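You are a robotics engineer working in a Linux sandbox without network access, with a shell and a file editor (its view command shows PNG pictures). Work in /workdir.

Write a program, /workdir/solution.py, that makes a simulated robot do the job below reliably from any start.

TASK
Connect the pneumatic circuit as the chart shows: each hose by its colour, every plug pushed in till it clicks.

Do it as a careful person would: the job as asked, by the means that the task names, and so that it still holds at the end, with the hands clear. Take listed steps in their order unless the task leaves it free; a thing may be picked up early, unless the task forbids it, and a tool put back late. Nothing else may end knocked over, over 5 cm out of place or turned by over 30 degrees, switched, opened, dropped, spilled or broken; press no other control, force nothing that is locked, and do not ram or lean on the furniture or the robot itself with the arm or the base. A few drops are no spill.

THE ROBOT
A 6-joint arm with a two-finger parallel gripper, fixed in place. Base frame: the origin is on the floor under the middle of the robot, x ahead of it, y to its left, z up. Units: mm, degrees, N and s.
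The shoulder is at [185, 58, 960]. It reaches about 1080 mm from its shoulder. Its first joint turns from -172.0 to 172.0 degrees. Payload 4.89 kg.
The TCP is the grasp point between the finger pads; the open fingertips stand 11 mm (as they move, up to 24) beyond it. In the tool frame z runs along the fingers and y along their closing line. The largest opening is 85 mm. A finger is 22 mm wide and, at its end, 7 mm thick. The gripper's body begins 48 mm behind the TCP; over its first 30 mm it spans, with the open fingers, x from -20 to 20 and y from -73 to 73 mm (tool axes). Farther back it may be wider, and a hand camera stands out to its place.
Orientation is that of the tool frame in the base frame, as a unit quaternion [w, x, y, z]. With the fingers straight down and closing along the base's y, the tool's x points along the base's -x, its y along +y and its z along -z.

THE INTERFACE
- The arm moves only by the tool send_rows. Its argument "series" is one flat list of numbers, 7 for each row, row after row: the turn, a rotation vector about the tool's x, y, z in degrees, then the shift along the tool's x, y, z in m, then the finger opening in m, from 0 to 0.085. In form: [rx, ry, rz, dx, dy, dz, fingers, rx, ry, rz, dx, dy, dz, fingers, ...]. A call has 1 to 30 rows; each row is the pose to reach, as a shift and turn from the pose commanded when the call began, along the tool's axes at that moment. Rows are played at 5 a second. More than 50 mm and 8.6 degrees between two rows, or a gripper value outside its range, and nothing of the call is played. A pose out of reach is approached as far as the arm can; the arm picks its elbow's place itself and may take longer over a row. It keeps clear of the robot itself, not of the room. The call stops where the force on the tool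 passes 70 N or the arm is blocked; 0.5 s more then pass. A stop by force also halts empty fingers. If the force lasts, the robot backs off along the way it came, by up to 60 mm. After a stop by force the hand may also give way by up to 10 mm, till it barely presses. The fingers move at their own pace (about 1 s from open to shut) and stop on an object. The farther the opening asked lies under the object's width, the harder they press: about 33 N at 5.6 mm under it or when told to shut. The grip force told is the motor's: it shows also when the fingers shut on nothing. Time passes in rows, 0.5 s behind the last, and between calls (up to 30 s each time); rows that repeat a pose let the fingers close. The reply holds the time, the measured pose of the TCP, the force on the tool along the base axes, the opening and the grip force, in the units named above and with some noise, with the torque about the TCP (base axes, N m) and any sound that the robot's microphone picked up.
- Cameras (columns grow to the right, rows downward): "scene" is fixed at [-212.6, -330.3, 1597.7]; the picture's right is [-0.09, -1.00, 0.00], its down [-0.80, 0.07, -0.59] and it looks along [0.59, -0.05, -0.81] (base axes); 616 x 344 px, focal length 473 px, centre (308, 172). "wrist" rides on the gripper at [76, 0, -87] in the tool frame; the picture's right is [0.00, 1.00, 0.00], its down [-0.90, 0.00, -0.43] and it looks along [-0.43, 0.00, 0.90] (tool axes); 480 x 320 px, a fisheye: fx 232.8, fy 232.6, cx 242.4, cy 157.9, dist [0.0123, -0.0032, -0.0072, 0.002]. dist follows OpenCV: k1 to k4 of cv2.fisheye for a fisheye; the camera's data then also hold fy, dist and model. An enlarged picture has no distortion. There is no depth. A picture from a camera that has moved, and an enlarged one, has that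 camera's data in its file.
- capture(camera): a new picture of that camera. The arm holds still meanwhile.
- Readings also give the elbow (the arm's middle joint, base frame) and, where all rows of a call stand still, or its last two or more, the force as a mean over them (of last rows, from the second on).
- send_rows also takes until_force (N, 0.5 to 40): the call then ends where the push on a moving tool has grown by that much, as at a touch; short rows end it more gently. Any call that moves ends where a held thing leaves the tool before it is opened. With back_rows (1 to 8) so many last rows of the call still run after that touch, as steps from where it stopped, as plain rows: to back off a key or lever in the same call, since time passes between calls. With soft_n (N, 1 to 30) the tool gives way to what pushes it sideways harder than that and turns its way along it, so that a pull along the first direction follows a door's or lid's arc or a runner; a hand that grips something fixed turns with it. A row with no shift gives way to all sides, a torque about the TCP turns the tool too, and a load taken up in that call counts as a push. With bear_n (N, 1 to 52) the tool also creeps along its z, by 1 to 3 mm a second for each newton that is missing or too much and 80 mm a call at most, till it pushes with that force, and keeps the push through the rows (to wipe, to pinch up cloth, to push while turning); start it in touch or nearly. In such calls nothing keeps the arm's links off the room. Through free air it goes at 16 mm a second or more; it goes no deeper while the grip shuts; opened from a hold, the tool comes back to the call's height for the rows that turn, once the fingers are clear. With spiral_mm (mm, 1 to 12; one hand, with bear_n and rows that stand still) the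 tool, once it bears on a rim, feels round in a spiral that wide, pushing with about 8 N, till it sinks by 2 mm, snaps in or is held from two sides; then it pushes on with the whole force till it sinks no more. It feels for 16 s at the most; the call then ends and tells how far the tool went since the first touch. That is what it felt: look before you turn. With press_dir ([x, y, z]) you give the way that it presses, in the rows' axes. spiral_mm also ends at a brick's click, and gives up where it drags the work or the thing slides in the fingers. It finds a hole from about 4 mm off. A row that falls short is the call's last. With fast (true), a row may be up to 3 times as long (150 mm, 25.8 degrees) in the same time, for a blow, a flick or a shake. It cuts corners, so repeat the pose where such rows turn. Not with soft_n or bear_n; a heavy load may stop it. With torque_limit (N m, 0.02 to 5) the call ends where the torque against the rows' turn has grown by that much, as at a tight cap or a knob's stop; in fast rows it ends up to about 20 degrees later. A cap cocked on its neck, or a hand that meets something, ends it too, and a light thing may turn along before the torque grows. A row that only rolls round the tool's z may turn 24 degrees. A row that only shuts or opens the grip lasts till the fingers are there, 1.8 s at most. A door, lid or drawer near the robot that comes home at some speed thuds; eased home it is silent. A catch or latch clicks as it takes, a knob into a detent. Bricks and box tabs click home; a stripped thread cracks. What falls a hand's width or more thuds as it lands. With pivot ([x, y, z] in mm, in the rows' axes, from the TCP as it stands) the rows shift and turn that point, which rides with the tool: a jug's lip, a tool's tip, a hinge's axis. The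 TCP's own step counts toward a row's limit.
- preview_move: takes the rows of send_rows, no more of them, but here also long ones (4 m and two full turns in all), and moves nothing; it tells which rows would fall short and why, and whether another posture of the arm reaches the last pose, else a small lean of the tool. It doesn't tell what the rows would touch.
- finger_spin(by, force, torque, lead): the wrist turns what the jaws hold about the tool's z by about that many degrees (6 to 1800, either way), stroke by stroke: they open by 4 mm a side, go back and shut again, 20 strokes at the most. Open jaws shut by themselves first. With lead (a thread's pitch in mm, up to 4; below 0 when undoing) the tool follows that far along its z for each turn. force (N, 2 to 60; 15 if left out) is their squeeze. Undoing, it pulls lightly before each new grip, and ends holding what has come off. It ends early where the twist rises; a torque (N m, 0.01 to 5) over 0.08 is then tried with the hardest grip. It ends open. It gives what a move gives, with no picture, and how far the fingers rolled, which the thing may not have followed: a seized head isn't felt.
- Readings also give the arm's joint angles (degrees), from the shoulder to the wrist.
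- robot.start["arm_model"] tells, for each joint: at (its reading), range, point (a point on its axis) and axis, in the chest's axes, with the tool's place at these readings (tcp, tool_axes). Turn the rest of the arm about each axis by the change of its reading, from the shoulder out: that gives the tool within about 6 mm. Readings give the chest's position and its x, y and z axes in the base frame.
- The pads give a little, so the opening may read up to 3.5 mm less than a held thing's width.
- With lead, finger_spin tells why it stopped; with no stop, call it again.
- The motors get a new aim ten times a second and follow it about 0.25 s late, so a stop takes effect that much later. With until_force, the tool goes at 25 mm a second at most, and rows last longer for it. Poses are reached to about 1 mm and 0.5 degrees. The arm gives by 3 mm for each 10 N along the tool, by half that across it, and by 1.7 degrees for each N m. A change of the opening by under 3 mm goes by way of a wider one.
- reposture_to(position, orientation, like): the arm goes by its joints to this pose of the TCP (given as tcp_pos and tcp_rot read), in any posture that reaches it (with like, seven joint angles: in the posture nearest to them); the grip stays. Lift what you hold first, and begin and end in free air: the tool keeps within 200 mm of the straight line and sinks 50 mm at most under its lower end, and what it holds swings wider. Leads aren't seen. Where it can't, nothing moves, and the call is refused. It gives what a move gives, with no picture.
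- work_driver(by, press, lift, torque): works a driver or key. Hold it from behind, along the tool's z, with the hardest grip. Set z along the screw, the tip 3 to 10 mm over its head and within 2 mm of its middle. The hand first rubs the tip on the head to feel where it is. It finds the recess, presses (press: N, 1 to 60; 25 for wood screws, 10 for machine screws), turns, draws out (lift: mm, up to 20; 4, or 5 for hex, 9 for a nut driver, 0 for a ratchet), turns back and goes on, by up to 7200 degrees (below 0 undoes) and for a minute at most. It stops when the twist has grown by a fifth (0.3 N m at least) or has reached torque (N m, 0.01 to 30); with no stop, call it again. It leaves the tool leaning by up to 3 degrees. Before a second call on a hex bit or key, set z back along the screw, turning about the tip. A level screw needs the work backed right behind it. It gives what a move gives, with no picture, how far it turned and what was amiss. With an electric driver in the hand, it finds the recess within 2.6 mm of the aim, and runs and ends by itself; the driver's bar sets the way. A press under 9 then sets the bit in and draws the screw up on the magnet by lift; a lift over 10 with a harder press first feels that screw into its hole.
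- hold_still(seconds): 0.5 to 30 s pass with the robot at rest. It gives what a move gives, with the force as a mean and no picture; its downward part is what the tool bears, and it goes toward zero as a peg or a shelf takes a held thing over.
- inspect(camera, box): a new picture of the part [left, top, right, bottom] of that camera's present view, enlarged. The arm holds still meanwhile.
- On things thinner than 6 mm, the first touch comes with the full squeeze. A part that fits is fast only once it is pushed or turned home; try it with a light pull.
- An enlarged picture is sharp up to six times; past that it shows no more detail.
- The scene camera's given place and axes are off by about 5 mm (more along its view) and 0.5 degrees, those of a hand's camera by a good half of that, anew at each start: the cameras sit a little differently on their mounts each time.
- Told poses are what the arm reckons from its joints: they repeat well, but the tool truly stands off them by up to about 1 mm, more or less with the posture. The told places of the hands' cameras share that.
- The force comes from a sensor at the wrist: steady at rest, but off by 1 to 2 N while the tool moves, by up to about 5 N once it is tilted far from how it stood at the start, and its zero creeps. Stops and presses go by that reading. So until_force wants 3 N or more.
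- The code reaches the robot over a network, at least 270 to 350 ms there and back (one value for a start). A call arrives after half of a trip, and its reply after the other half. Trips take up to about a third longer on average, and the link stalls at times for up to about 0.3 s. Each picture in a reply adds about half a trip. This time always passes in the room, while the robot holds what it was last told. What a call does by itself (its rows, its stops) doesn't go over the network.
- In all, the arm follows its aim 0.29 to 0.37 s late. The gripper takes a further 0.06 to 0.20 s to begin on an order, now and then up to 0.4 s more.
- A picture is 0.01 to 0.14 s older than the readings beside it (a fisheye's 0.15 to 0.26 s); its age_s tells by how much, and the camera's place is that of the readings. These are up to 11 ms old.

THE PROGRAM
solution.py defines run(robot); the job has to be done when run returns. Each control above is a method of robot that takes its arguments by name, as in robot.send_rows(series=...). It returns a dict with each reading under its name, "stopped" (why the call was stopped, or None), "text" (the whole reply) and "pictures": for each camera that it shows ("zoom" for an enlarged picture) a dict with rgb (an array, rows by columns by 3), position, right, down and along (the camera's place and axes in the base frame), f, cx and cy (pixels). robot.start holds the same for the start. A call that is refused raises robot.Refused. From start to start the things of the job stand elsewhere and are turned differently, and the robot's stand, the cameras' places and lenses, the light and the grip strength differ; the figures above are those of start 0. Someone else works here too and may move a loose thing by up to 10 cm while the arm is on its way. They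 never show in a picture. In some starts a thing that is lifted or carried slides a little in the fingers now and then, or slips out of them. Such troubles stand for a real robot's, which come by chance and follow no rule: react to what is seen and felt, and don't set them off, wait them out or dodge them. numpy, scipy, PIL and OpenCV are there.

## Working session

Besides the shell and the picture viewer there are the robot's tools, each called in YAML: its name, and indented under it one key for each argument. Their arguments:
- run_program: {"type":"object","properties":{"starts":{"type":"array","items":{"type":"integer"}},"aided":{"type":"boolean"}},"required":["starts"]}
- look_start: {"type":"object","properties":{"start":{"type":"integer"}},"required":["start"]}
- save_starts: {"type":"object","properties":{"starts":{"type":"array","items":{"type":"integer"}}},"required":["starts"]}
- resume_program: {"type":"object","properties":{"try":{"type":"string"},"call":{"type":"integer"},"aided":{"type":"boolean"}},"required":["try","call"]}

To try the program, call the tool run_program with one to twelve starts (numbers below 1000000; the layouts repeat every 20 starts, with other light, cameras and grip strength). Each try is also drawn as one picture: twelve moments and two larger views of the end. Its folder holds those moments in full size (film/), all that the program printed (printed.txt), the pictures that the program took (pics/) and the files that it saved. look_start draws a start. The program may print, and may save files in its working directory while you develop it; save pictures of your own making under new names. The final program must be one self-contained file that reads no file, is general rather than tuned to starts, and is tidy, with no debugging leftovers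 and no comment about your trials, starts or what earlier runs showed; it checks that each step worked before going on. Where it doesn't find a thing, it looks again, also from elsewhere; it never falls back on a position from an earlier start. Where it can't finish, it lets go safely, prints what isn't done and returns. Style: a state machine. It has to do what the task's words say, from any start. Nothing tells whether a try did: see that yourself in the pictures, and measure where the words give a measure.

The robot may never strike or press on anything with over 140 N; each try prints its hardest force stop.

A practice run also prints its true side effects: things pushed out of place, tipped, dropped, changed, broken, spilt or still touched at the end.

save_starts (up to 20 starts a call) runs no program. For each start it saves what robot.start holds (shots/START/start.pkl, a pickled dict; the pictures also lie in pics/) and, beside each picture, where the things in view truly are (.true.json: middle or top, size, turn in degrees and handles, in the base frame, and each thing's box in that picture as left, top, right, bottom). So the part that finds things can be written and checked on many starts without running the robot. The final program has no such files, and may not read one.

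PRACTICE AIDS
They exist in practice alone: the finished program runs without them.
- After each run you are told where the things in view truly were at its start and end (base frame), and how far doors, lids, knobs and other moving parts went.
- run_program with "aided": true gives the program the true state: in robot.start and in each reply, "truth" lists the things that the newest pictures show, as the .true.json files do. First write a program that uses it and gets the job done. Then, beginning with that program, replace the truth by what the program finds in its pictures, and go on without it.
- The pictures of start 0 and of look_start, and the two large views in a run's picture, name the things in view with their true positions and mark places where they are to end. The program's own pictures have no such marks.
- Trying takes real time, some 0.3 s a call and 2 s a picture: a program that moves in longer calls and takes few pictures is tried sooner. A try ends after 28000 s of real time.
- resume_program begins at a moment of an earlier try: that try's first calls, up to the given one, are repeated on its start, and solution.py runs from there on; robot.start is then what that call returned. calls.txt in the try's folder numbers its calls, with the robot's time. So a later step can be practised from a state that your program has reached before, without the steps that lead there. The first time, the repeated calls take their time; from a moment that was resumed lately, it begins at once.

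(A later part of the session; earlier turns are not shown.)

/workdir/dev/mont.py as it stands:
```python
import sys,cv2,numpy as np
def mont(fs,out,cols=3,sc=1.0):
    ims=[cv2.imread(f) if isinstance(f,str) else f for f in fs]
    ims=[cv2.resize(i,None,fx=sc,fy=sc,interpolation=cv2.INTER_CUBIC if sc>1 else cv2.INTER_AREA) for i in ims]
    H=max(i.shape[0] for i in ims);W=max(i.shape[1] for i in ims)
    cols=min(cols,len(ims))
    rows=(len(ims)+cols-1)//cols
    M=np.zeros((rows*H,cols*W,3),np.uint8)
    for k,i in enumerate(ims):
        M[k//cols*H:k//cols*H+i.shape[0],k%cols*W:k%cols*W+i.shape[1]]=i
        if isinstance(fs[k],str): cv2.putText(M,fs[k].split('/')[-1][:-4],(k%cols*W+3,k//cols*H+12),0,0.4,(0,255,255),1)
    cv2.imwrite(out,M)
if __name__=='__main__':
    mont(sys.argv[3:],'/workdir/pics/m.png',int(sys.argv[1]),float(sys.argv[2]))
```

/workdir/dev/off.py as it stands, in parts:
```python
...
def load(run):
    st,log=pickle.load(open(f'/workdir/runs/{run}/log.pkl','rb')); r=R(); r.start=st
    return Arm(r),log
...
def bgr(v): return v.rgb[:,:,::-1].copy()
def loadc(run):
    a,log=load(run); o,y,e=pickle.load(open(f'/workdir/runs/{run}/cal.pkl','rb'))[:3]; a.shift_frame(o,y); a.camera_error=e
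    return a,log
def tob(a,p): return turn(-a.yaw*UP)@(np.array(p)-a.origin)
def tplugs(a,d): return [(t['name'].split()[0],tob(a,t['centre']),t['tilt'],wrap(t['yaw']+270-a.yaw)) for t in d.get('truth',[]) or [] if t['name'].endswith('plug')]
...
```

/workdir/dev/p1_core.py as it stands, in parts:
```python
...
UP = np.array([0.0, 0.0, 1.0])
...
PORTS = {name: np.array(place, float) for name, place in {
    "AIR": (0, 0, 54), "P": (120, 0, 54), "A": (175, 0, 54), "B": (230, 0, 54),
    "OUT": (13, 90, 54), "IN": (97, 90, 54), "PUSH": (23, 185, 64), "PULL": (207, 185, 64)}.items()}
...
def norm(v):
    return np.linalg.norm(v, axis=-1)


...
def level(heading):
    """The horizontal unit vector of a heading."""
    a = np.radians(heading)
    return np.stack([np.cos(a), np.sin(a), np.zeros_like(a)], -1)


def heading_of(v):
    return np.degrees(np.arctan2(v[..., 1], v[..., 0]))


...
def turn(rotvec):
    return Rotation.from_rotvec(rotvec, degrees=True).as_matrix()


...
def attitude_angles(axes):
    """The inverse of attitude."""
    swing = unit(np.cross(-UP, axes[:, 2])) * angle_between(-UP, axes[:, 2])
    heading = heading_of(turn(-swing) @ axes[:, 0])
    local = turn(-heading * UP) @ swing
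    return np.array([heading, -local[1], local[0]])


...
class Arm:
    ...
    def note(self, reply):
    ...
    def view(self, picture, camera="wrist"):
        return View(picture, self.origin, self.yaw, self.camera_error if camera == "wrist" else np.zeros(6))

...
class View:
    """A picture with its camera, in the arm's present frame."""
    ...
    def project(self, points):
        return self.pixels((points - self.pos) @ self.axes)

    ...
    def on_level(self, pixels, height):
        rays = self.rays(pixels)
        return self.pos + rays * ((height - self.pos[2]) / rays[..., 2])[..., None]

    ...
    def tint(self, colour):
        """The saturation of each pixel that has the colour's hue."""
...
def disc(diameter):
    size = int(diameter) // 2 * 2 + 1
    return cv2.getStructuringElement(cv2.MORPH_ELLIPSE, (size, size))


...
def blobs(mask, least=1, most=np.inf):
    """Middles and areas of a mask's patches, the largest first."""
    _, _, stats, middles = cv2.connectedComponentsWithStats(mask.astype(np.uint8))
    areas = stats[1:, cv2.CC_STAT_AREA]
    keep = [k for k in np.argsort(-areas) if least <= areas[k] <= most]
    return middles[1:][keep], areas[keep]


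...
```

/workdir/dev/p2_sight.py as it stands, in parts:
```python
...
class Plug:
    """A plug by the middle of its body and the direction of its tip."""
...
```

```bash
cd /workdir/runs; cut -c1-150 010_start0/log.txt | grep -v '  push.*None'; echo; head -60 010_start9/log.txt | cut -c1-150
```

```text
11 calibrate 5 [ 469.3 -265.6  739.9] -135.03 [ 0.3  1.5 -0.7  0.   0.2  0. ]
13 chart [ 20.4 252.8   0.   -0.8] {'orange': ['B', 'PULL'], 'black': ['OUT', 'PUSH'], 'blue': ['A', 'IN'], 'red': ['AIR', 'P']}
37 PLAN t=61 orange [-140.5   76.9    7.1] hd -109 rise 0 sc 1.30 slant 45 jaws 25 gcost 0.1 -> B h -135 cost 0.6 spot [465. -15.   7.] 0
39 pregrasp 1.30 [0.2 0.2 0. ] 0.07
41 touch [ 0.1  0.6 -0.7] [ 0.7 -1.1  2.2]
43 closed 14.10 32.80 [ 0.7 -0.9  1.8] [0.2 0.6 0.3]
45 !! heard thud
45 !! setback a move ended early (stopped in row 11: the held thing left the tool; the commanded pose is now the measured one)
71 PLAN t=118 orange [-140.2   61.7    7. ] hd -97 rise 0 sc 1.30 slant 52 jaws 25 gcost 0.6 -> B h -135 cost 1.2 spot [465. -15.   7.] 0
73 pregrasp 1.30 [ 0.4 -0.   0.1] 0.37
75 touch [ 0.  -0.2 -0.9] [ 0.6 -1.3  2.8]
77 closed 14.10 32.60 [ 0.4 -1.1  1.9] [-0.5  0.4  0.6]
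85 probe 0 0 4.29 3.55
89   push 10.19 [-1.1  3.3  9.1] snap
99 PLAN t=176 orange [458.  -35.6   7.3] hd -42 rise 0 sc 1.30 slant 45 jaws 25 gcost 0.9 -> PULL h -150 cost 1.8
101 pregrasp 1.30 [ 0.1 -0.2  0. ] 0.12
103 touch [-0.2  0.5 -0.9] [-0.7 -0.4  1.1]
105 closed 14.10 32.70 [-0.5 -0.1  0.5] [ 0.2 -0.4  0.1]
112 probe 0 0 3.45 2.61
117   push 10.75 [-2.1  5.8  9.4] snap
145 PLAN t=262 black [363.  -56.4   9.6] hd -61 rise 1 sc 0.99 slant 45 jaws 25 gcost 1.2 -> PUSH h -60 cost 1.3 spot [-215.  185.    7.] -180
147 pregrasp 1.06 [-0.3  0.8 -0. ] 0.53
149 closed 14.10 32.80 [-0.5 -0.6  1.4] [ 0.2 -1.2  1.2]
156 probe 0 0 3.65 1.64
162   push 12.05 [0.9 0.8 9.6] snap
172 !! setback no black plug lies ready where it was expected
198 PLAN t=358 black [-86.9 208.1  11. ] hd -148 rise -21 sc 0.79 slant 45 jaws 19 gcost 3.2 -> OUT h -120 cost 3.4
200 pregrasp 0.82 [ 0.2  0.4 -0. ] 0.76
202 closed 13.70 32.70 [ 0.5 -0.6  1. ] [ 0.5 -0.3  2.3]
208 probe 0 0 0.95 5.92
211 probe 2.50 0 2.35 3.18
216   push 9.25 [-1.4  4.5 10.3] snap
244 PLAN t=440 blue [-233.9  -46.4    6.4] hd -91 rise 0 sc 1.30 slant 45 jaws 25 gcost 0.0 -> IN h 15 cost 1.3 spot [-135.  125.    7.] -180
246 pregrasp 1.28 [0.4 0.1 0.1] 0.11
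248 touch [ 0.7 -0.2 -0.2] [ 0.3 -1.3  2.4]
250 closed 14.10 33.10 [ 0.2 -1.3  1.7] [-0.1  0.6  1. ]
257 probe 0 0 4.15 4.35
261   push 10.95 [-1.8  0.8  9.1] snap
271 !! setback no blue plug lies ready where it was expected
285 !! empty again OUT
291 !! no plan black 0
297 PLAN t=536 blue [-140.3  204.6    8. ] hd 122 rise 0 sc 1.30 slant 45 jaws 25 gcost 1.1 -> A h -60 cost 3.0
299 pregrasp 1.30 [0.7 0.2 0.1] 0.11
301 touch [-0.1  0.6 -1.8] [0.8 1.5 0.9]
303 closed 14.10 32.80 [ 1.2  1.4 -0.1] [ 0.1  0.5 -0.6]
310 probe 0 0 2.95 5.69
313   push 7.75 [1.5 3.  9.7] snap
335 !! no plan black 0
341 PLAN t=623 red [502.3  72.8   8. ] hd -87 rise 0 sc 1.29 slant 45 jaws 25 gcost 0.0 -> AIR h -30 cost 0.8 spot [-215.  105.    7.] 160
343 pregrasp 1.30 [0.2 0.1 0. ] 0.16
345 touch [-0.1 -0.9 -1.5] [ 0.5 -1.1  2.6]
347 closed 14.10 33.00 [ 0.2 -1.2  1.8] [-0.4  0.  -0.4]
355 probe 0 0 3.45 6.70
359   push 10.55 [0.2 4.  9.1] snap
369 !! setback no red plug lies ready where it was expected

12 calibrate 5 [ 579.1 -229.   739.8] -135.13 [ 1.9 -0.8  4.4  0.4 -0.3 -0. ]
14 chart [128.6 326.8   0.   -7.2] {'orange': ['B', 'PULL'], 'black': ['OUT', 'PUSH'], 'blue': ['A', 'IN'], 'red': ['AIR', 'P']}
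38 PLAN t=61 orange [-127.9  -79.5    7. ] hd -100 rise 0 sc 1.30 slant 45 jaws 25 gcost 0.0 -> PULL h -120 cost 0.1 spot [445. 185.   7.] 0
40 pregrasp 1.30 [-0.   0.2 -0. ] 0.04
42 touch [ 0.3  0.7 -0.8] [ 3.8 -0.3 -0.3]
44 closed 14.10 33.60 [ 3.9 -0.2 -0.6] [-0.3  0.   0.2]
51 probe 0 0 0.82 7.14
54 probe 2.50 0 0.62 7.02
57 probe -2.50 0 1.12 7.07
60 probe 5 0 0.52 7.04
63 probe -5 0 0.42 6.96
66 probe 1.30 2.50 1.52 4.29
69 probe -1.30 2.50 2.32 2.85
70   push 3.02 [-0.3  0.6  5.7] None
71   push 4.52 [-0.3  0.6  6.9] None
72   push 5.42 [0.4 1.6 9.2] None
73   push 8.12 [0.  1.2 9.8] None
74   push 9.42 [1.1 2.6 9.1] snap
84 PLAN t=153 orange [438.6 225.7   6.6] hd -12 rise 0 sc 1.30 slant 45 jaws 25 gcost 0.0 -> B h -60 cost 0.3
86 pregrasp 1.30 [0.6 0.3 0.1] 0.01
88 no touch [-2.2  2.  -0.6] [1.5 2.5 2.1]
90 closed 13.60 33.90 [ 1.5  2.7 -0.7] [-2.2  1.7  1.3]
96 probe 0 0 -2.68 17.64
99 probe 2.50 0 1.42 8.67
102 probe -2.50 0 -2.48 17.28
105 probe 5 0 -2.18 18.75
108 probe -5 0 -2.58 17.48
111 probe 1.30 2.50 1.22 8.43
114 probe -1.30 2.50 1.42 9.96
117 probe 1.30 -2.50 -1.78 17.62
120 probe -1.30 -2.50 -1.68 14.75
121 !! setback the plug did not click into B
147 PLAN t=265 orange [220.8   8.7  60.8] hd -79 rise 0 sc 1.30 slant 45 jaws 25 gcost 0.0 -> B h -105 cost 0.4
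149 pregrasp 1.30 [0.1 0.3 0. ] 0.19
151 touch [-0.7  1.2 -0.5] [ 3.8  0.  -0.4]
153 closed 14.10 33.30 [ 3.6  0.2 -1.4] [-0.3 -1.   0.6]
159 probe 0 0 3.82 4.98
160   push 5.12 [1.4 3.  7. ] None
161   push 5.82 [1.5 2.7 8.9] None
162   push 6.92 [ 1.7  2.5 11.9] None
163   push 10.12 [2.3 3.5 9. ] snap
191 PLAN t=341 black [412.3  24.4   8.2] hd -76 rise 0 sc 1.23 slant 45 jaws 25 gcost 0.5 -> OUT h -30 cost 0.8 spot [-175.  -55.    7.] -140
193 pregrasp 1.29 [0.5 0.  0.1] 0.13
195 touch [-0.  -1.  -2.2] [ 4.   0.6 -0.3]
197 closed 14.10 34.20 [ 3.9  0.4 -0.8] [-0.   0.4 -1.2]
205 probe 0 0 2.42 5.98
206   push 3.12 [0.6 2.3 8.8] None
207   push 4.12 [ 0.5  2.1 12. ] None
208   push 6.92 [0.8 2.3 9.9] snap
218 !! setback no black plug lies ready where it was expected
244 PLAN t=440 black [-98.5 -45.1   8.2] hd -97 rise 0 sc 1.14 slant 45 jaws 25 gcost 0.7 -> PUSH h 0 cost 1.5
246 pregrasp 1.03 [-0.   0.4 -0.1] 0.32
248 touch [ 0.3 -2.2  1. ] [ 3.7 -0.1 -0.3]
250 closed 14.10 33.50 [ 4.1  0.  -0.9] [-0.1  0.1  1.9]
257 probe 0 0 0.12 13.44
260 probe 2.50 0 1.12 10.79
263 probe -2.50 0 0.32 13.50
266 probe 5 0 3.22 5.71
267   push 4.32 [ 0.6 -1.9  8.5] None
268   push 4.92 [ 0.5 -2.4 10.8] None
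```

View /workdir/runs/010_start9/film.png

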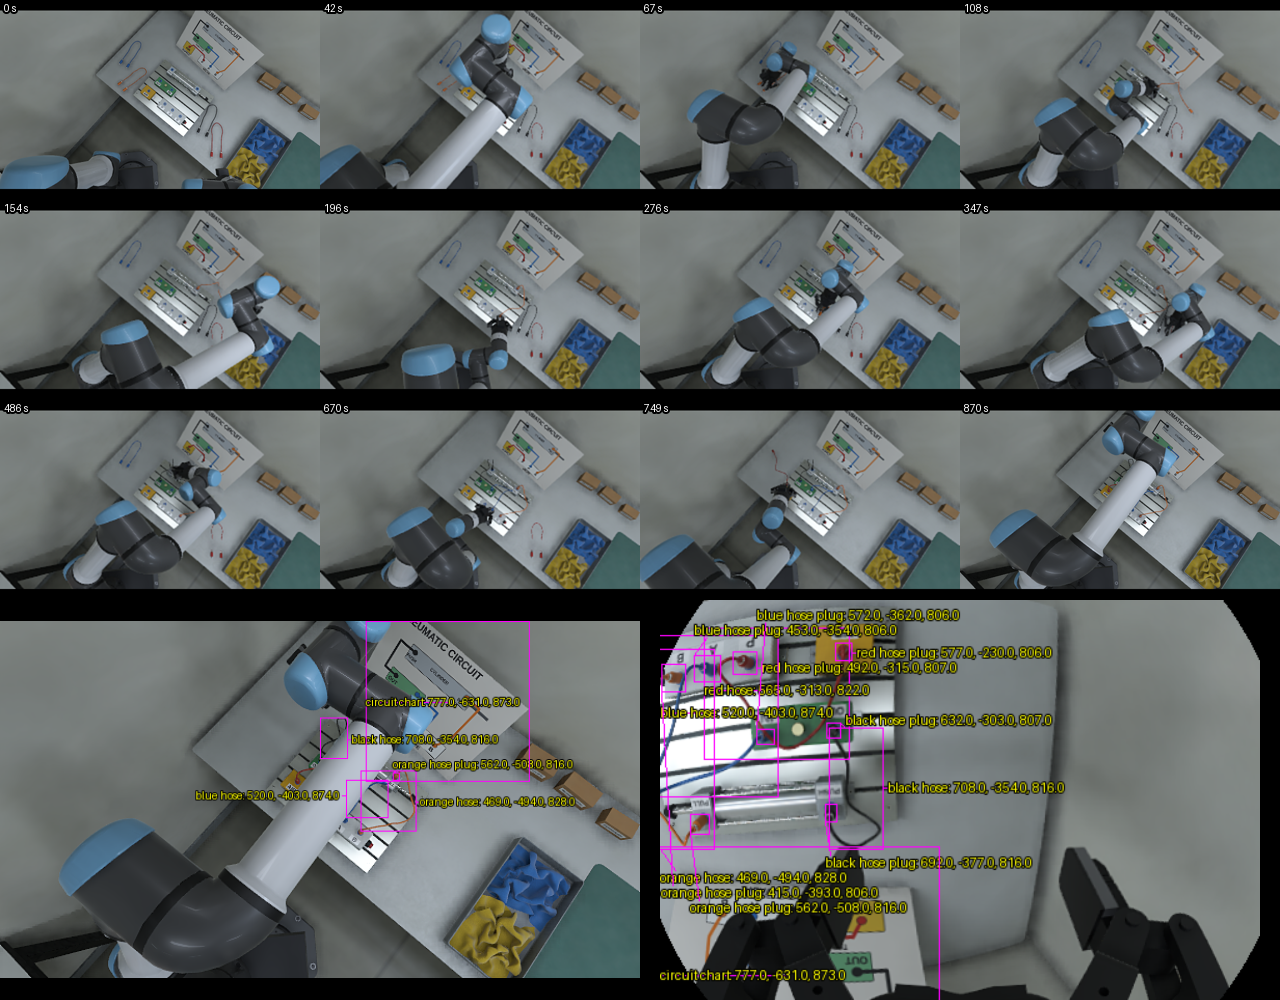

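```bash
cd /workdir/dev; cat >> off.py <<'E'
def states(run): return pickle.load(open(f'/workdir/runs/{run}/cal.pkl','rb'))[3]
def vw(a,e): return a.view(list(e[2]['pictures'].values())[0],e[1]['camera'])
def at(a,lg,i):
    a.note([d for n,kw,d in lg[:i+1] if 'tcp_pos' in d][-1])
def label(im,t): cv2.putText(im,t,(4,22),0,.75,(0,255,255),2); return im
E
cat > t16.py <<'E'
exec(open('off.py').read())
ims=[]; np.set_printoptions(precision=1)
for run in sys.argv[1:]:
    a,lg=loadc(run); S=states(run)
    for k,st in enumerate(S):
        if st['state']!='plug_in': continue
        i0=S[k-1]['i']-1; i1=[i for i in range(st['i'],len(lg)) if lg[i][0]=='inspect'][0]; p=st['plan']; o=[]
        held=Plug(*p['held'])
        for i in (i0,i1):
            at(a,lg,i); c=a.pos+a.axes@held.centre; T=[t for t in tplugs(a,lg[i][2]) if norm(t[1]-c)<20]
            F=a.axes@np.array([held.axis,[0,1,0],np.cross(held.axis,[0,1,0])]).T
            o+=[(T[0][1]-c)@F,T[0][2]] if T else [None]
        print(run,i1,p['plug'][2],p['port'],*o)
        ims.append(label(bgr(vw(a,lg[i1]))[:,100:380].copy(),run[9:]+' %d'%i1))
mont(ims,'../pics/m.png',10,0.7)
E
python3 t16.py 010_start0 010_start3 010_start9 010_start12
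```

```text
010_start0 82 orange B [-1.8  0.5  0.6] 90 [-2.3  0.2 -0.5] 2
010_start0 109 orange PULL [-2.4  0.   0.3] 90 [-2.6 -0.2 -0.3] 0
010_start0 153 black PUSH [-2.9  0.5  3.6] 90 [-2.3  1.   3.1] 1
010_start0 205 black OUT [0.3 0.5 2.2] 64 [-0.2 -0.   1.3] 4
010_start0 254 blue IN [-0.7  0.2  0.3] 90 [-1.4 -0.1  0.4] 3
010_start0 307 blue A [ 0.8 -0.3  0.2] 90 [0.9 0.9 0.2] 1
010_start0 352 red AIR [-2.   1.3  0.5] 90 [-1.7  0.   0.4] 2
010_start3 50 orange B [-1.9 -0.6  0.1] 90 [-1.9  0.5  0.4] 1
010_start3 78 orange PULL [ 0.2 -0.4  0.1] 88 [-0.6 -0.1  0. ] 3
010_start3 147 black PUSH [-1.1 -0.2 -0.1] 90 [-1.5  0.2  0.2] 1
010_start3 200 blue A [-3.  -0.1  0.3] 90 [-2.8  0.1  0.7] 1
010_start3 335 black OUT [-2.3 -0.5  3.1] 90 [-2.2  0.2  3.4] 1
010_start3 468 black OUT [-1.7 -0.1  0.1] 90 [-2.  -0.4  0.4] 1
010_start3 514 blue IN [-0.4 -0.4 -1.8] 79 [-1.3 -0.1 -1.4] 1
010_start9 48 orange PULL [ 0.1 -0.2 -0. ] 90 [-0.4  0.2  0.5] 2
010_start9 93 orange B [ 4.5 -0.5  0.8] 90 [ 3.7 -0.1  1.5] 2
010_start9 156 orange B [-0.7  0.2  0.2] 90 [-0.6 -0.1  1. ] 1
010_start9 202 black OUT [ 1.  -0.5 -0.2] 90 [ 1.4 -0.3  0.2] 5
010_start9 254 black PUSH [-0.1 -0.4  2.9] 90 [ 0.3 -0.2  2.9] 2
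010_start9 307 blue IN [-0.3 -0.6 -0.2] 90 [ 0.1 -0.6  0.6] 3
010_start9 360 blue A [-3.   0.5 -0.2] 87 [-2.6  0.1 -0.2] 3
010_start9 408 red AIR [ 1.9 -0.1  2.9] 90 [ 1.5 -0.5  3.2] 2
010_start9 443 red P [-1.9  0.4 -0.1] 90 [-0.3 -0.2  0.8] 1
010_start12 48 orange PULL [1.3 0.1 0.2] 89 [ 1.4  0.1 -0.1] 1
010_start12 89 orange B [ 1.6 -0.1  0.2] 90 [ 0.8 -0.4 -0.4] 4
010_start12 133 black PUSH [ 1.2 -0.2  0.2] 90 [ 1.9 -0.5  0.3] 0
010_start12 185 blue A [ 0.7 -0.4 -0. ] 90 [0.7 0.1 0. ] 1
010_start12 211 blue IN [-1.   0.5  0.2] 90 [-1.5  0.1  0.3] 3
010_start12 257 red AIR [ 1.5 -0.1 -0. ] 90 [ 2.   0.4 -0.9] 7
010_start12 290 red P [-2.2  0.1  0.5] 90 [-1.6  0.1  1.3] 1
```

View /workdir/pics/m.png

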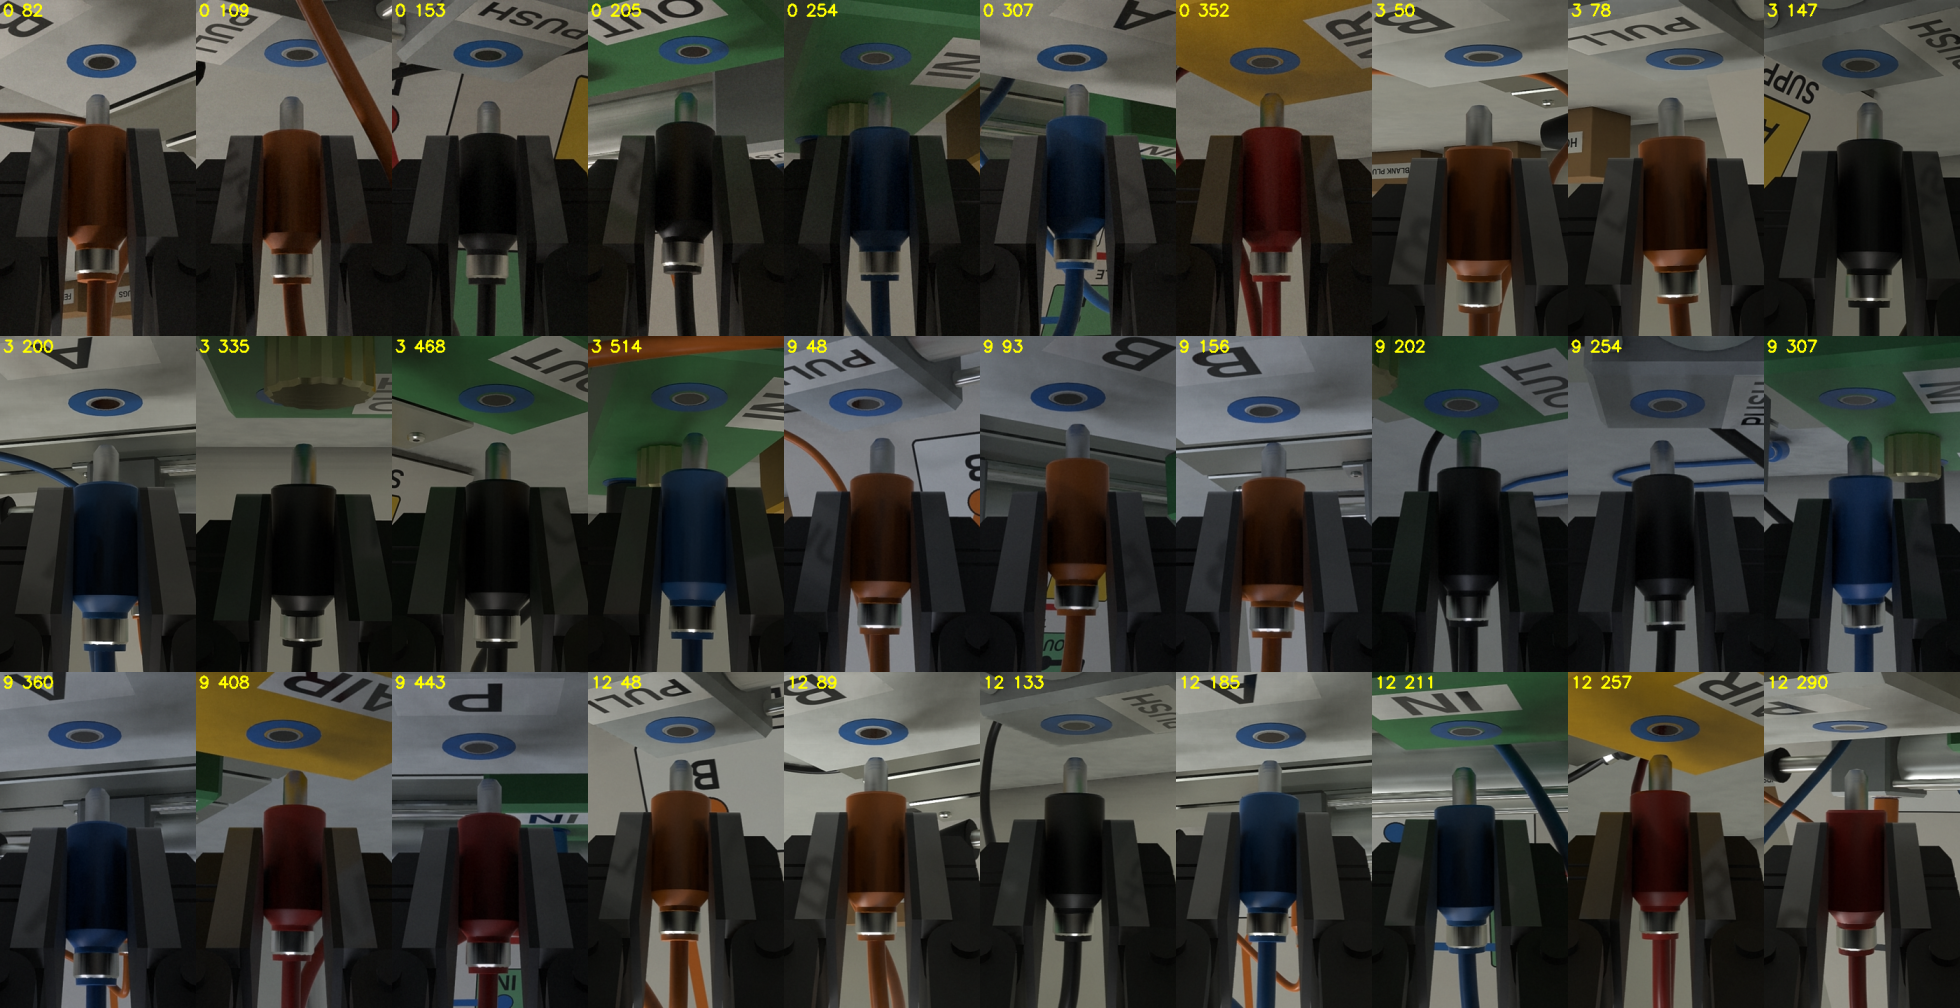

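```bash
cd /workdir/dev; cat > t17.py <<'E'
exec(open('off.py').read())
ims=[]; np.set_printoptions(precision=1)
for run in sys.argv[1:]:
    a,lg=loadc(run); S=states(run)
    for k,st in enumerate(S):
        if st['state']!='carry': continue
        p=st['plan']; q=Plug(*p['plug']); held=Plug(*p['held']); F=np.array([q.axis,np.cross(UP,q.axis),UP]).T
        I=[i for i in range(S[k-1]['i'],st['i']) if lg[i][0]=='inspect']; o=[]
        for i in I:
            T=[t for t in tplugs(a,lg[i][2]) if norm(t[1]-q.centre)<20]; o.append((T[0][1]-q.centre)@F)
        at(a,lg,I[-1]); o.append((a.pos+a.axes@held.centre-q.centre)@F); o.append(attitude_angles(a.axes)-[heading_of(q.axis),0,0])
        if S[k+1]['state']=='plug_in':
            i1=[i for i in range(S[k+1]['i'],len(lg)) if lg[i][0]=='inspect'][0]; at(a,lg,i1); h=p['heading']
            G=np.array([level(h),level(h+90),UP]).T; tip=a.pos+a.axes@held.at(21)
            v=vw(a,lg[i1]); m=(v.tint('blue')>0.3); m[int(v.project(tip)[1]):]=0; b=blobs(cv2.morphologyEx(m.astype(np.uint8),cv2.MORPH_CLOSE,disc(31)),500)[0]
            o+=['| tip',(tip-PORTS[p['port']])@G,attitude_angles(a.axes)-[h,0,0],'ring',(v.on_level(b[0],PORTS[p['port']][2])-PORTS[p['port']])@G[:,:2] if len(b) else None]
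        print(run[9:],I[0],p['plug'][2][:3],*o)
a,lg=loadc('010_start9')
for i in range(84,92): print(i,lg[i][2]['text'].replace('\n',' | ')[:330])
E
python3 t17.py 010_start0 010_start3 010_start9
```

```text
0 38 ora [-1.3 -1.4 -0. ] [-1.7 -0.1 -0. ] [-0.7  0.1  0.2] [ 0.1 44.7  0.1]
0 72 ora [-2.1 -1.1  0.1] [-2.1 -1.1  0.1] [-0.3 -0.5  0.7] [ 0.1 52.1  0. ] | tip [-0.2 -0.3  7.8] [ -0.1 -37.7  -0.1] ring [ 0.4 -0.1]
0 100 ora [-1.9  0.8 -0.2] [-1.9 -0.2 -0.2] [ 0.5 -0.2  0.1] [ 0.1 45.2 -0.2] | tip [-0.7  0.4  8.5] [ -0.  -45.1   0.1] ring [0.6 0.7]
0 146 bla [-2.  -0.1 -2.5] [-1.7 -1.1 -2.5] [ 1.2 -0.5  1.2] [ 0.  46.5 -0.3] | tip [0.9 0.6 9.8] [ -0.1 -45.   -0.2] ring [-0.   0.1]
0 199 bla [-0.3 -1.8  0.1] [-0.7  0.1  0.1] [-1.1  0.5  2.3] [-0.  23.9  0.1] | tip [0.1 1.  9.9] [ -0.1 -44.8  -0. ] ring [ 0.5 -0.3]
0 245 blu [-1.4 -0.2  0.7] [-1.4 -0.2  0.7] [-0.6 -0.   1. ] [-0.1 45.   0.1] | tip [0.2 0.6 7.7] [  0.  -44.9   0. ] ring [0.6 0.2]
0 298 blu [ 1.2 -0.1 -0.9] [ 1.2 -0.1 -0.9] [ 0.3 -0.4 -0.6] [ 0.1 45.  -0.2] | tip [-0.  -0.5  8. ] [ -0.  -45.2  -0.2] ring [1.  0.1]
0 342 red [-2.  -0.4 -0.9] [-2.  -1.8 -0.9] [-0.  -0.5 -0.4] [ 0.1 45.1 -0.2] | tip [ 0.6 -0.7  7.4] [  0.1 -45.    0. ] ring [0.7 0.4]
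3 41 ora [-1.5  0.8  0.2] [-1.5  0.8  0.2] [0.4 0.2 0.3] [-0.  37.9 -0.2] | tip [-0.2  0.2  9.1] [ -0.1 -52.   -0. ] ring [ 0.2 -0.2]
3 69 ora [0.2 2.2 0.3] [0.7 0.3 0.3] [ 0.5 -0.1  0.4] [ 0.  38.3 -0.2] | tip [0.6 1.5 8.3] [  0.1 -52.    0.2] ring [ 0.6 -0.1]
3 137 bla [-1.4 -0.6 -2. ] [-0.9  0.3 -2. ] [ 0.2  0.1 -2. ] [ 0.2 44.9 -0.1] | tip [-0.2 -0.9  7.5] [ -0.  -44.9   0.1] ring [ 0.5 -0.4]
3 191 blu [-2.1  0.2  0. ] [-2.1  0.2  0. ] [0.9 0.1 0.3] [ 0.3 45.1 -0.1] | tip [ 2.3 -0.4  8.1] [ -0.1 -45.2  -0.3] ring [ 0.3 -0. ]
3 326 bla [-2.1  0.6 -0.7] [-2.1  0.6 -0.7] [ 0.2 -0.4  2.3] [-3.5 37.5 10.8] | tip [-0.3 -0.4  7.7] [ -0.  -52.1  -0. ] ring None
3 460 bla [-1.1  1.   1.2] [-1.   0.   1.2] [ 0.7 -0.1  1.3] [-0.5 44.9  0.1] | tip [0.3 0.6 7.9] [  0.1 -44.8  -0.1] ring [ 0.1 -0.3]
3 505 blu [-0.5  2.2  1.3] [-0.5  2.2  1.3] [-0.1  1.8 -0.5] [ 0.5 35.1 -0.2] | tip [0.3 0.5 7.7] [  0.1 -44.9   0. ] ring [-0.1 -0. ]
9 39 ora [-0.3  2.6  0.3] [ 0.1 -0.2  0.3] [ 0.1 -0.4  0.2] [-0.2 45.1 -0.1] | tip [ 0.1 -1.9  8.9] [  0.4 -45.   -0.2] ring [ 0.1 -0.7]
9 85 ora [1.5 0.9 0.6] [2.1 1.8 0.6] [-2.4  1.2  1.4] [ 0.1 45.2 -0.1] | tip [-1.5 -0.1  9. ] [  0.1 -45.   -0. ] ring [-0.5  0.2]
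9 148 ora [0.8 2.2 0.5] [ 0.2 -0.5  0.5] [ 0.9 -0.3  0.6] [ 0.2 45.   0.2] | tip [ 1.2 -0.1  7.7] [  0.1 -45.   -0.2] ring [-0.7 -0.2]
9 192 bla [ 0.9  1.9 -1. ] [ 0.6  0.5 -1. ] [-0.4 -0.  -1.2] [-0.3 45.   0. ] | tip [ 0.4 -1.3  7.7] [  0.3 -44.9   0.2] ring [-1.7 -0.5]
9 245 bla [ 0.1  3.  -1. ] [-0.3  0.8 -1. ] [-0.2 -0.1  1.8] [-3.8 44.3 10.9] | tip [-0.5 -0.   7.6] [ -0.1 -44.7  -0.2] ring [ 0.2 -1. ]
9 298 blu [-0.1  2.4  0.7] [0.2 0.2 0.7] [ 0.6 -0.4  0.6] [ 0.  38.1  0.2] | tip [-0.9 -1.1  8.3] [ -0.2 -51.8  -0.1] ring [-0.3 -0.4]
9 351 blu [-1.9  0.6  1.4] [-2.5 -0.3  0.4] [0.5 0.3 0.2] [-0.2 45.1  0.1] | tip [-0.2 -0.7  9.6] [  0.  -44.9   0.4] ring [-0.  -0.2]
9 398 red [ 0.9  2.3 -0.4] [ 1.3  0.3 -0.4] [-0.6  0.2  2.5] [ 0. 45. -0.] | tip [-0.8 -0.5  8.7] [ -0.  -44.9   0.2] ring [ 0.3 -0.2]
9 434 red [-1.9  0.5  1.2] [-2.2 -0.5  1.2] [-0.3 -0.1  1.1] [ 0.2 44.7 -0.3] | tip [ 0.6 -0.   6.9] [ -0.3 -45.1  -0.4] ring [0.2 0. ]
84 time: 159.7 | tcp_pos: [443.5, -689.1, 791.6] | tcp_rot: [-0.366, -0.26, 0.887, -0.11] | wrist_force: [1.0, -3.4, -0.5] | wrist_torque: [0.33, 0.09, -0.34] | opening: 24.8 | grip_force: 0.0 | joint angles: [-58.2, 58.3, 0.0, 66.3, 125.8, 134.9, -91.3] | elbow: [256.0, -304.0, 1183.0] | joints allow a turn about the tool's z of: 
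85 3.50 times; it has an f, cx and cy of its own
86 time: 161.8 | tcp_pos: [443.4, -689.4, 770.1] | tcp_rot: [-0.365, -0.26, 0.887, -0.11] | wrist_force: [1.2, -3.2, -0.5] | wrist_torque: [0.33, 0.12, -0.35] | opening: 24.8 | grip_force: 0.0 | joint angles: [-58.3, 60.1, 0.0, 66.2, 127.6, 134.8, -91.4] | elbow: [259.9, -309.8, 1171.7] | joints allow a turn about the tool's z of: 
87 time: 164.8 | tcp_pos: [443.6, -689.4, 764.3] | tcp_rot: [-0.366, -0.26, 0.887, -0.109] | wrist_force: [0.7, -2.8, 2.1] | wrist_torque: [0.3, 0.15, -0.31] | opening: 24.8 | grip_force: 0.4 | joint angles: [-58.2, 60.7, 0.0, 66.1, 128.0, 134.9, -91.4] | elbow: [261.2, -311.2, 1168.0] | joints allow a turn about the tool's z of: [
88 time: 166.2 | tcp_pos: [443.3, -689.2, 766.1] | tcp_rot: [-0.365, -0.26, 0.887, -0.11] | wrist_force: [0.9, -3.0, -1.0] | wrist_torque: [0.28, 0.12, -0.35] | opening: 24.8 | grip_force: 0.0 | joint angles: [-58.3, 60.4, 0.0, 66.2, 127.9, 134.8, -91.4] | elbow: [260.1, -311.0, 1169.8] | joints allow a turn about the tool's z of: 
89 time: 168.4 | tcp_pos: [443.4, -689.2, 766.2] | tcp_rot: [-0.369, -0.261, 0.886, -0.108] | wrist_force: [1.0, -2.6, -0.6] | mean force: [0.82, -2.98, -0.67] | wrist_torque: [0.29, 0.07, -0.32] | opening: 13.6 | grip_force: 33.9 | joint angles: [-58.2, 60.6, 0.0, 65.9, 127.4, 135.2, -91.3] | elbow: [261.1, -310.9, 1169.0] | joint
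90 3.72 times; it has an f, cx and cy of its own
91 time: 175.6 | tcp_pos: [400.0, -386.5, 902.4] | tcp_rot: [0.379, 0.121, 0.916, -0.05] | wrist_force: [2.7, -0.9, 0.2] | wrist_torque: [0.13, 0.26, 0.0] | opening: 13.6 | grip_force: 34.0 | joint angles: [-83.4, 9.6, 0.0, 140.5, 170.3, 48.9, -60.7] | elbow: [75.0, -69.9, 1379.1] | joints allow a turn about the tool's z of: [230.0
```

```bash
cd /workdir/dev; cat > t18.py <<'E'
exec(open('off.py').read())
np.set_printoptions(precision=2); ims=[]
for run in ['010_start9','010_start0']:
    a,lg=loadc(run); S=states(run)
    for k,st in enumerate(S):
        if st['state']!='carry': continue
        p=st['plan']; q=Plug(*p['plug']); held=Plug(*p['held'])
        I=[i for i in range(S[k-1]['i'],st['i']) if lg[i][0]=='inspect']; o=[]
        for i in I:
            at(a,lg,i); pic=lg[i][2]['pictures']['zoom']; o.append(a.axes.T@(tob(a,pic['position'])-a.pos))
            v=vw(a,lg[i]); im=bgr(v)
            for s_ in (21,11,-11,-21):
                for P in v.project(q.at(s_)+np.outer([-7,0,7],a.axes[:,1])): cv2.circle(im,tuple(P.round().astype(int)),2,(0,255,0),-1)
            for y in (-1,1): cv2.circle(im,tuple(v.project(a.pos+a.axes@[11,y*a.opening/2,23.7]).round().astype(int)),2,(255,0,255),-1)
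            if I[0] in (85,351,398,298,342): ims.append(label(im[:,100:380].copy(),str(i)))
        print(I[0],'%.0f'%heading_of(q.axis),*o,pic.get('age_s'))
mont(ims[:10],'../pics/m.png',10,0.7)
E
python3 t18.py
```

```text
39 -100 [ 76.32   1.54 -87.05] [ 76.37   1.76 -87.14] 0.226
85 -12 [ 75.61  -0.62 -87.71] [ 75.36  -0.41 -87.75] 0.201
148 -79 [ 76.07   1.08 -87.71] [ 75.75   1.13 -87.32] 0.224
192 -76 [ 75.88   1.02 -87.48] [ 75.69   1.05 -87.78] 0.209
245 -97 [ 76.37   1.26 -87.54] [ 76.14   1.31 -87.61] 0.227
298 -79 [ 76.22   1.19 -87.51] [ 75.46   1.02 -87.74] 0.221
351 170 [ 77.47   0.31 -85.77] [ 77.42   0.64 -85.79] 0.202
398 -57 [ 75.44   0.98 -87.77] [ 75.46   0.67 -87.74] 0.202
434 149 [ 77.67   0.24 -85.64] [ 77.55  -0.31 -85.76] 0.208
38 -109 [ 77.49  -0.63 -86.12] [ 77.13  -1.   -86.17] 0.205
72 -97 [ 77.49  -0.7  -85.66] [ 77.03  -0.72 -85.66] 0.217
100 -42 [ 77.32   0.71 -86.19] [ 77.19   0.31 -86.04] 0.204
146 -61 [ 77.36   1.11 -85.69] [ 77.33   0.19 -85.73] 0.187
199 -148 [ 76.99  -1.13 -86.52] [ 76.66  -1.07 -86.78] 0.213
245 -91 [ 77.1   -0.36 -85.56] [ 77.21  -0.74 -85.98] 0.2
298 122 [ 75.64  -0.11 -87.73] [ 75.59  -0.27 -87.89] 0.191
342 -87 [ 77.63  -0.5  -86.14] [ 77.2   -0.22 -85.73] 0.194
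```

View /workdir/pics/m.png

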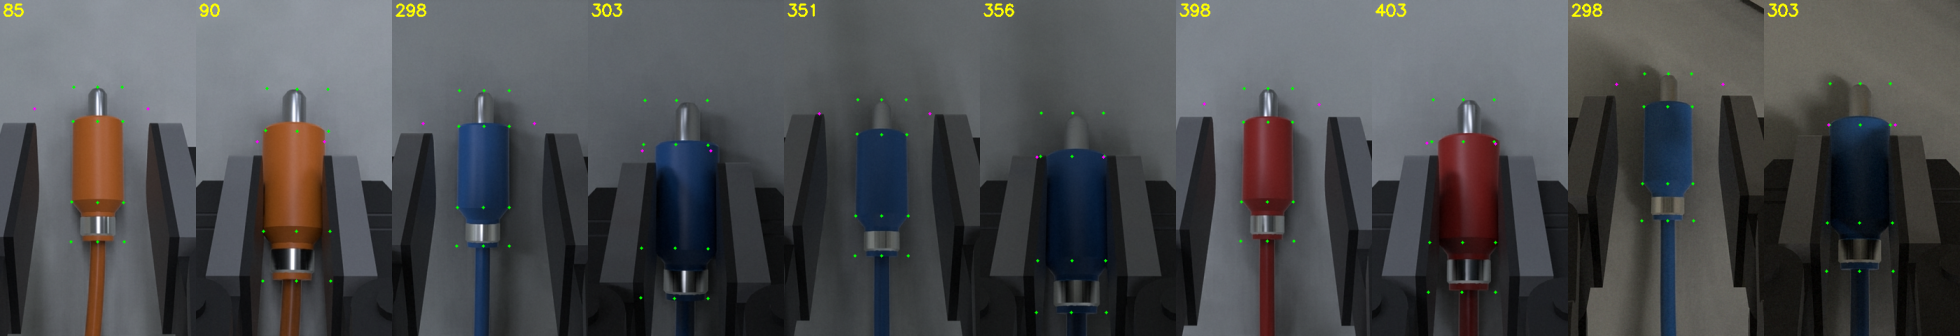

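```bash
cd /workdir/dev; cat > t19.py <<'E'
exec(open('off.py').read())
import collections
np.set_printoptions(precision=2)
for run in ['010_start9','010_start0','010_start3','010_start12']:
    a,lg=loadc(run); M=[];b=[];G=collections.defaultdict(list)
    for i,(n,kw,d) in enumerate(lg):
        if n=='inspect' and kw['camera']=='wrist' and i>3:
            at(a,lg,i); pic=d['pictures']['zoom']; M.append(np.hstack([a.axes,np.eye(3)])); b.append(tob(a,pic['position'])-a.pos)
            v=View(pic,a.origin,a.yaw,np.zeros(6)); G[tuple(kw['box'])].append((a.axes,v.axes))
    M=np.vstack(M);b=np.concatenate(b); x=np.linalg.lstsq(M,b,rcond=None)[0]; print(run,'tool',x[:3],'world',x[3:],'rms',(M@x-b).std().round(2),'cal',a.camera_error)
    def f(e):
        r=[]
        for g in G.values():
            if len(g)>2:
                R=Rotation.from_matrix([A.T@turn(-e)@V for A,V in g]); r.append((R.mean().inv()*R).as_rotvec(degrees=True).ravel())
        return np.concatenate(r)
    r=least_squares(f,np.zeros(3)); print('   rot world',r.x,'rms',f(np.zeros(3)).std().round(3),r.fun.std().round(3))
    for box,g in sorted(G.items(),key=lambda t:-len(t[1]))[:1]: print('   ',box,Rotation.from_matrix([A.T@turn(-r.x)@V for A,V in g]).mean().as_matrix().T.round(3).tolist())
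print({k:v for k,v in pic.items() if k!='rgb'})
E
python3 t19.py
```

```text
010_start9 tool [ 76.28   0.02 -86.66] world [-1.29  0.84  0.23] rms 0.27 cal [ 1.93 -0.79  4.44  0.42 -0.32 -0.03]
   rot world [-0.04  0.08  0.08] rms 0.064 0.054
    (182, 127, 302, 247) [[0.0, 1.0, 0.0], [-0.903, 0.0, -0.43], [-0.43, 0.0, 0.903]]
010_start0 tool [ 76.31   0.02 -86.7 ] world [ 0.43 -1.25  0.17] rms 0.24 cal [ 0.32  1.55 -0.73  0.01  0.16  0.02]
   rot world [-0.07  0.01 -0.03] rms 0.055 0.052
    (182, 127, 302, 247) [[0.0, 1.0, 0.0], [-0.903, 0.0, -0.43], [-0.43, -0.0, 0.903]]
010_start3 tool [ 76.31   0.06 -86.69] world [ 0.11 -1.42  0.2 ] rms 0.24 cal [-0.27 -0.18  9.75  0.03 -0.4  -0.14]
   rot world [-0.02  0.02 -0.  ] rms 0.048 0.047
    (182, 127, 302, 247) [[0.0, 1.0, 0.0], [-0.903, 0.0, -0.431], [-0.431, -0.0, 0.903]]
010_start12 tool [ 76.29   0.02 -86.8 ] world [-0.41  1.53  0.09] rms 0.23 cal [ 0.82  0.21 -3.69 -0.1   0.05 -0.31]
   rot world [-0.01 -0.06 -0.01] rms 0.051 0.048
    (182, 127, 302, 247) [[-0.0, 1.0, -0.0], [-0.903, -0.0, -0.43], [-0.43, 0.0, 0.903]]
{'position': array([ 247.1, -546.7, 1158.4]), 'right': array([0.69, 0.72, 0.05]), 'down': array([ 0.61, -0.62,  0.49]), 'along': array([ 0.38, -0.31, -0.87]), 'f': 416.6, 'cx': 243.6, 'cy': 373.7, 'age_s': 0.188}
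```

```bash
cd /workdir/dev; python3 - <<'E'
exec(open('off.py').read())
np.set_printoptions(precision=1)
for run in ['010_start9','010_start0','010_start3','010_start12']:
    a,lg=load(run); off=a.robot.start['pictures']['wrist']['position']-a.pos-a.axes@[76.3,0,-86.7]; print(run,turn(135*UP)@off)
    a,lg=loadc(run); S=states(run)
    for k,st in enumerate(S):
        p=st['plan']
        if st['state']=='withdraw' and p['spot']:
            T=[t for e in lg[S[k+1]['i']:S[k+1]['i']+30] for t in tplugs(a,e[2]) if t[0]==p['plug'][2] and norm(t[1]-PORTS[p['port']])>15]
            print('  ',S[k-2]['i'],p['plug'][2],p['port'],p['heading'],p['spot'][0],round(heading_of(p['spot'][1])),'->',T and T[0][1],T and T[0][2])
a,lg=loadc('010_start0'); S=states('010_start0'); st=[s for s in S if s['state']=='carry'][-1]
rows=[np.round(lg[i][1]['series'],5).tolist() for i in range(st['i'],st['i']+3)]
print([len(r)//7 for r in rows],[lg[i][2]['time'] for i in range(st['i']-2,st['i']+4) if 'time' in lg[i][2]])
open('e8.py','w').write('''
def run(robot):
    o,y=np.array(%r),%r
    for rows in %r:
        rows=np.array(rows).reshape(-1,7); R0=np.eye(3); p0=np.zeros(3)
        cuts=[len(rows)] if not hasattr(run,'a') else list(range(4,len(rows),4))+[len(rows)]; run.a=1; last=0
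        for c in cuts:
            r=rows[last:c]; last=c; R=turn(r[:,:3])
            d=robot.send_rows(series=np.column_stack([Rotation.from_matrix(R0.T@R).as_rotvec(degrees=True),(r[:,3:6]-p0)@R0,r[:,6]]).ravel().tolist()); R0=R[-1]; p0=r[-1,3:6]
            e=robot.inspect(camera='scene',box=[60,90,400,280])
            print((turn(-y*UP)@(d['tcp_pos']-o)).round(),[((turn(-y*UP)@(t['centre']-o)).round().tolist(),t['tilt']) for t in e['truth'] if t['name']=='red hose plug'])
'''%(a.origin.tolist(),float(a.yaw),rows))
E
cat p1_core.py e8.py > ../solution.py; sed -n 345,352p ../runs/010_start0/calls.txt | cut -c1-100; grep -A14 -E '^(202|203) probe' ../runs/010_start3/log.txt | head -16
```

```text
010_start9 [-1.3  0.8  0.3]
   45 orange PULL -120.0 [445. 185.   7.] 0 -> [440.8 225.8   7.2] 90
   198 black OUT -30.0 [-175.  -55.    7.] -140 -> [-96.  -45.6   7.2] 90
   304 blue IN -15.0 [-135.  125.    7.] -180 -> [-161.6  223.     8.2] 86
   404 red AIR -60.0 [-215.  105.    7.] 160 -> [-235.   152.1    7.2] 90
010_start0 [ 0.2 -1.2 -0.1]
   78 orange B -135.0 [465. -15.   7.] 0 -> [457.3 -33.6   7.1] 90
   150 black PUSH -60.0 [-215.  185.    7.] -180 -> [-88.  210.   11.1] 66
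   251 blue IN 15.0 [-135.  125.    7.] -180 -> [-141.1  206.4    7.1] 90
   348 red AIR -30.0 [-215.  105.    7.] 160 -> [-211.6  -39.7    7.1] 90
010_start3 [-0.  -1.6  0.4]
   47 orange B -120.0 [385. 185.   7.] 60 -> [437.1 169.8   6.9] 90
   143 black PUSH -30.0 [-135.    5.    7.] -120 -> [-95.3  88.    6.9] 90
   511 blue IN 15.0 [-135.  125.    7.] -180 -> [-77.7 225.9  11.9] 61
010_start12 [-0.2  1.6  0.2]
   44 orange PULL -120.0 [445. 165.   7.] 0 -> [402.9 130.8   7. ] 90
   130 black PUSH -30.0 [-135.    5.    7.] -120 -> [-79.5  87.7  10. ] 70
   182 blue A -105.0 [385. 145.   7.] 20 -> [395.9 194.4   7. ] 90
   253 red AIR -45.0 [-215.  105.    7.] 160 -> [-264.    90.1    7. ] 90
[30, 30, 6] [637.2, 644.7, 651.8, 654.0, 656.6]
345 633.5 s send_rows
346 634.9 s send_rows
347 637.2 s send_rows
348 637.5 s inspect
349 644.7 s send_rows
350 651.8 s send_rows
351 654.0 s send_rows
352 656.6 s send_rows
203 probe 0 0 3.73 3.73
204   push 3.93 [-0.9 -1.7  6.8] None
205   push 4.23 [-0.9 -1.9 10.9] None
206   push 7.73 [-1.4  0.6  7.5] None
207   push 8.23 [-1.1 -1.8 10.6] None
208   push 9.13 [-1.3 -1.9 13.3] None
209   push 10.53 [-1.5 -2.1 14.6] None
210   push 13.03 [-3.   0.7 12.8] None
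211   push 13.13 [-3.6  0.1 18.3] None
214 probe 2.50 0 4.63 -0.23
215   push 5.13 [-1.2 -1.5  3.8] None
216   push 5.63 [-1.2 -1.6  6.2] None
217   push 8.13 [-1.6 -0.3  5.7] None
218   push 9.13 [-1.1 -1.5 10.1] None
219   push 9.83 [-1.5 -2.  13.3] None
```

resume_program:
  try: "010_start0"
  call: 348
  aided: true

```text
start 0: the program ran to its end; ended at 670 s after 22 calls; force stops 0; side effects: pn red hose b is still touched; picture: runs/011_start0/film.png
truly, at the start (base frame, mm): red hose middle [262.0, -723.0, 743.0]; red hose plug middle [202.0, -634.0, 747.0], turned -132.0 degrees; red hose plug middle [167.0, -673.0, 747.0], turned -132.0 degrees; blue hose middle [695.0, -125.0, 743.0]; blue hose plug middle [641.0, -32.0, 747.0], turned -136.0 degrees; blue hose plug middle [603.0, -68.0, 747.0], turned -136.0 degrees; black hose middle [259.0, -554.0, 743.0]; black hose plug middle [175.0, -482.0, 747.0], turned -106.0 degrees; black hose plug middle [160.0, -532.0, 747.0], turned -106.0 degrees; orange hose middle [661.0, -318.0, 743.0]; orange hose plug middle [625.0, -221.0, 747.0], turned -154.0 degrees; orange hose plug middle [578.0, -244.0, 747.0], turned -154.0 degrees; circuit chart middle [704.0, -529.0, 873.0], turned -136.0 degrees
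truly, at the end (base frame, mm): red hose middle [580.0, -234.0, 834.0]; red hose plug middle [717.0, -146.0, 752.0], turned 100.0 degrees; red hose plug middle [469.0, -265.0, 886.0], turned -72.0 degrees; blue hose middle [381.0, -415.0, 817.0]; blue hose plug middle [346.0, -389.0, 807.0], turned 68.0 degrees; blue hose plug middle [466.0, -398.0, 806.0], turned -30.0 degrees; black hose middle [551.0, -384.0, 901.0]; black hose plug middle [585.0, -413.0, 816.0], turned -106.0 degrees; black hose plug middle [525.0, -339.0, 806.0], turned -121.0 degrees; orange hose middle [413.0, -479.0, 818.0]; orange hose plug middle [308.0, -429.0, 807.0], turned 168.0 degrees; orange hose plug middle [455.0, -543.0, 816.0], turned -158.0 degrees; circuit chart middle [704.0, -529.0, 873.0], turned -136.0 degrees
[309. 125. 462.] [([218.0, 73.0, 174.0], 20), ([292.0, 134.0, 447.0], 1)]
[191. 118. 461.] [([191.0, 128.0, 156.0], 14), ([174.0, 127.0, 446.0], 1)]
[ 74. 113. 460.] [([92.0, 136.0, 155.0], 17), ([57.0, 122.0, 445.0], 1)]
[-44. 107. 459.] [([13.0, 134.0, 162.0], 25), ([-60.0, 116.0, 443.0], 1)]
[-162.  101.  457.] [([-115.0, 129.0, 154.0], 20), ([-178.0, 110.0, 442.0], 2)]
[-221.   98.  407.] [([-335.0, 115.0, 110.0], 13), ([-237.0, 107.0, 393.0], 2)]
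[-185.   85.  320.] [([-209.0, 107.0, 20.0], 16), ([-201.0, 94.0, 305.0], 2)]
[-110.   56.  246.] [([-197.0, 118.0, 16.0], 43), ([-126.0, 64.0, 231.0], 2)]
[-69.  36. 215.] [([-218.0, 111.0, 12.0], 60), ([-85.0, 45.0, 200.0], 2)]
[  4.  -3. 169.] [([-261.0, 100.0, 12.0], 61), ([-13.0, 6.0, 154.0], 2)]
[ 17.  -9. 161.] [([-260.0, 92.0, 12.0], 61), ([-0.0, -1.0, 146.0], 2)]
```

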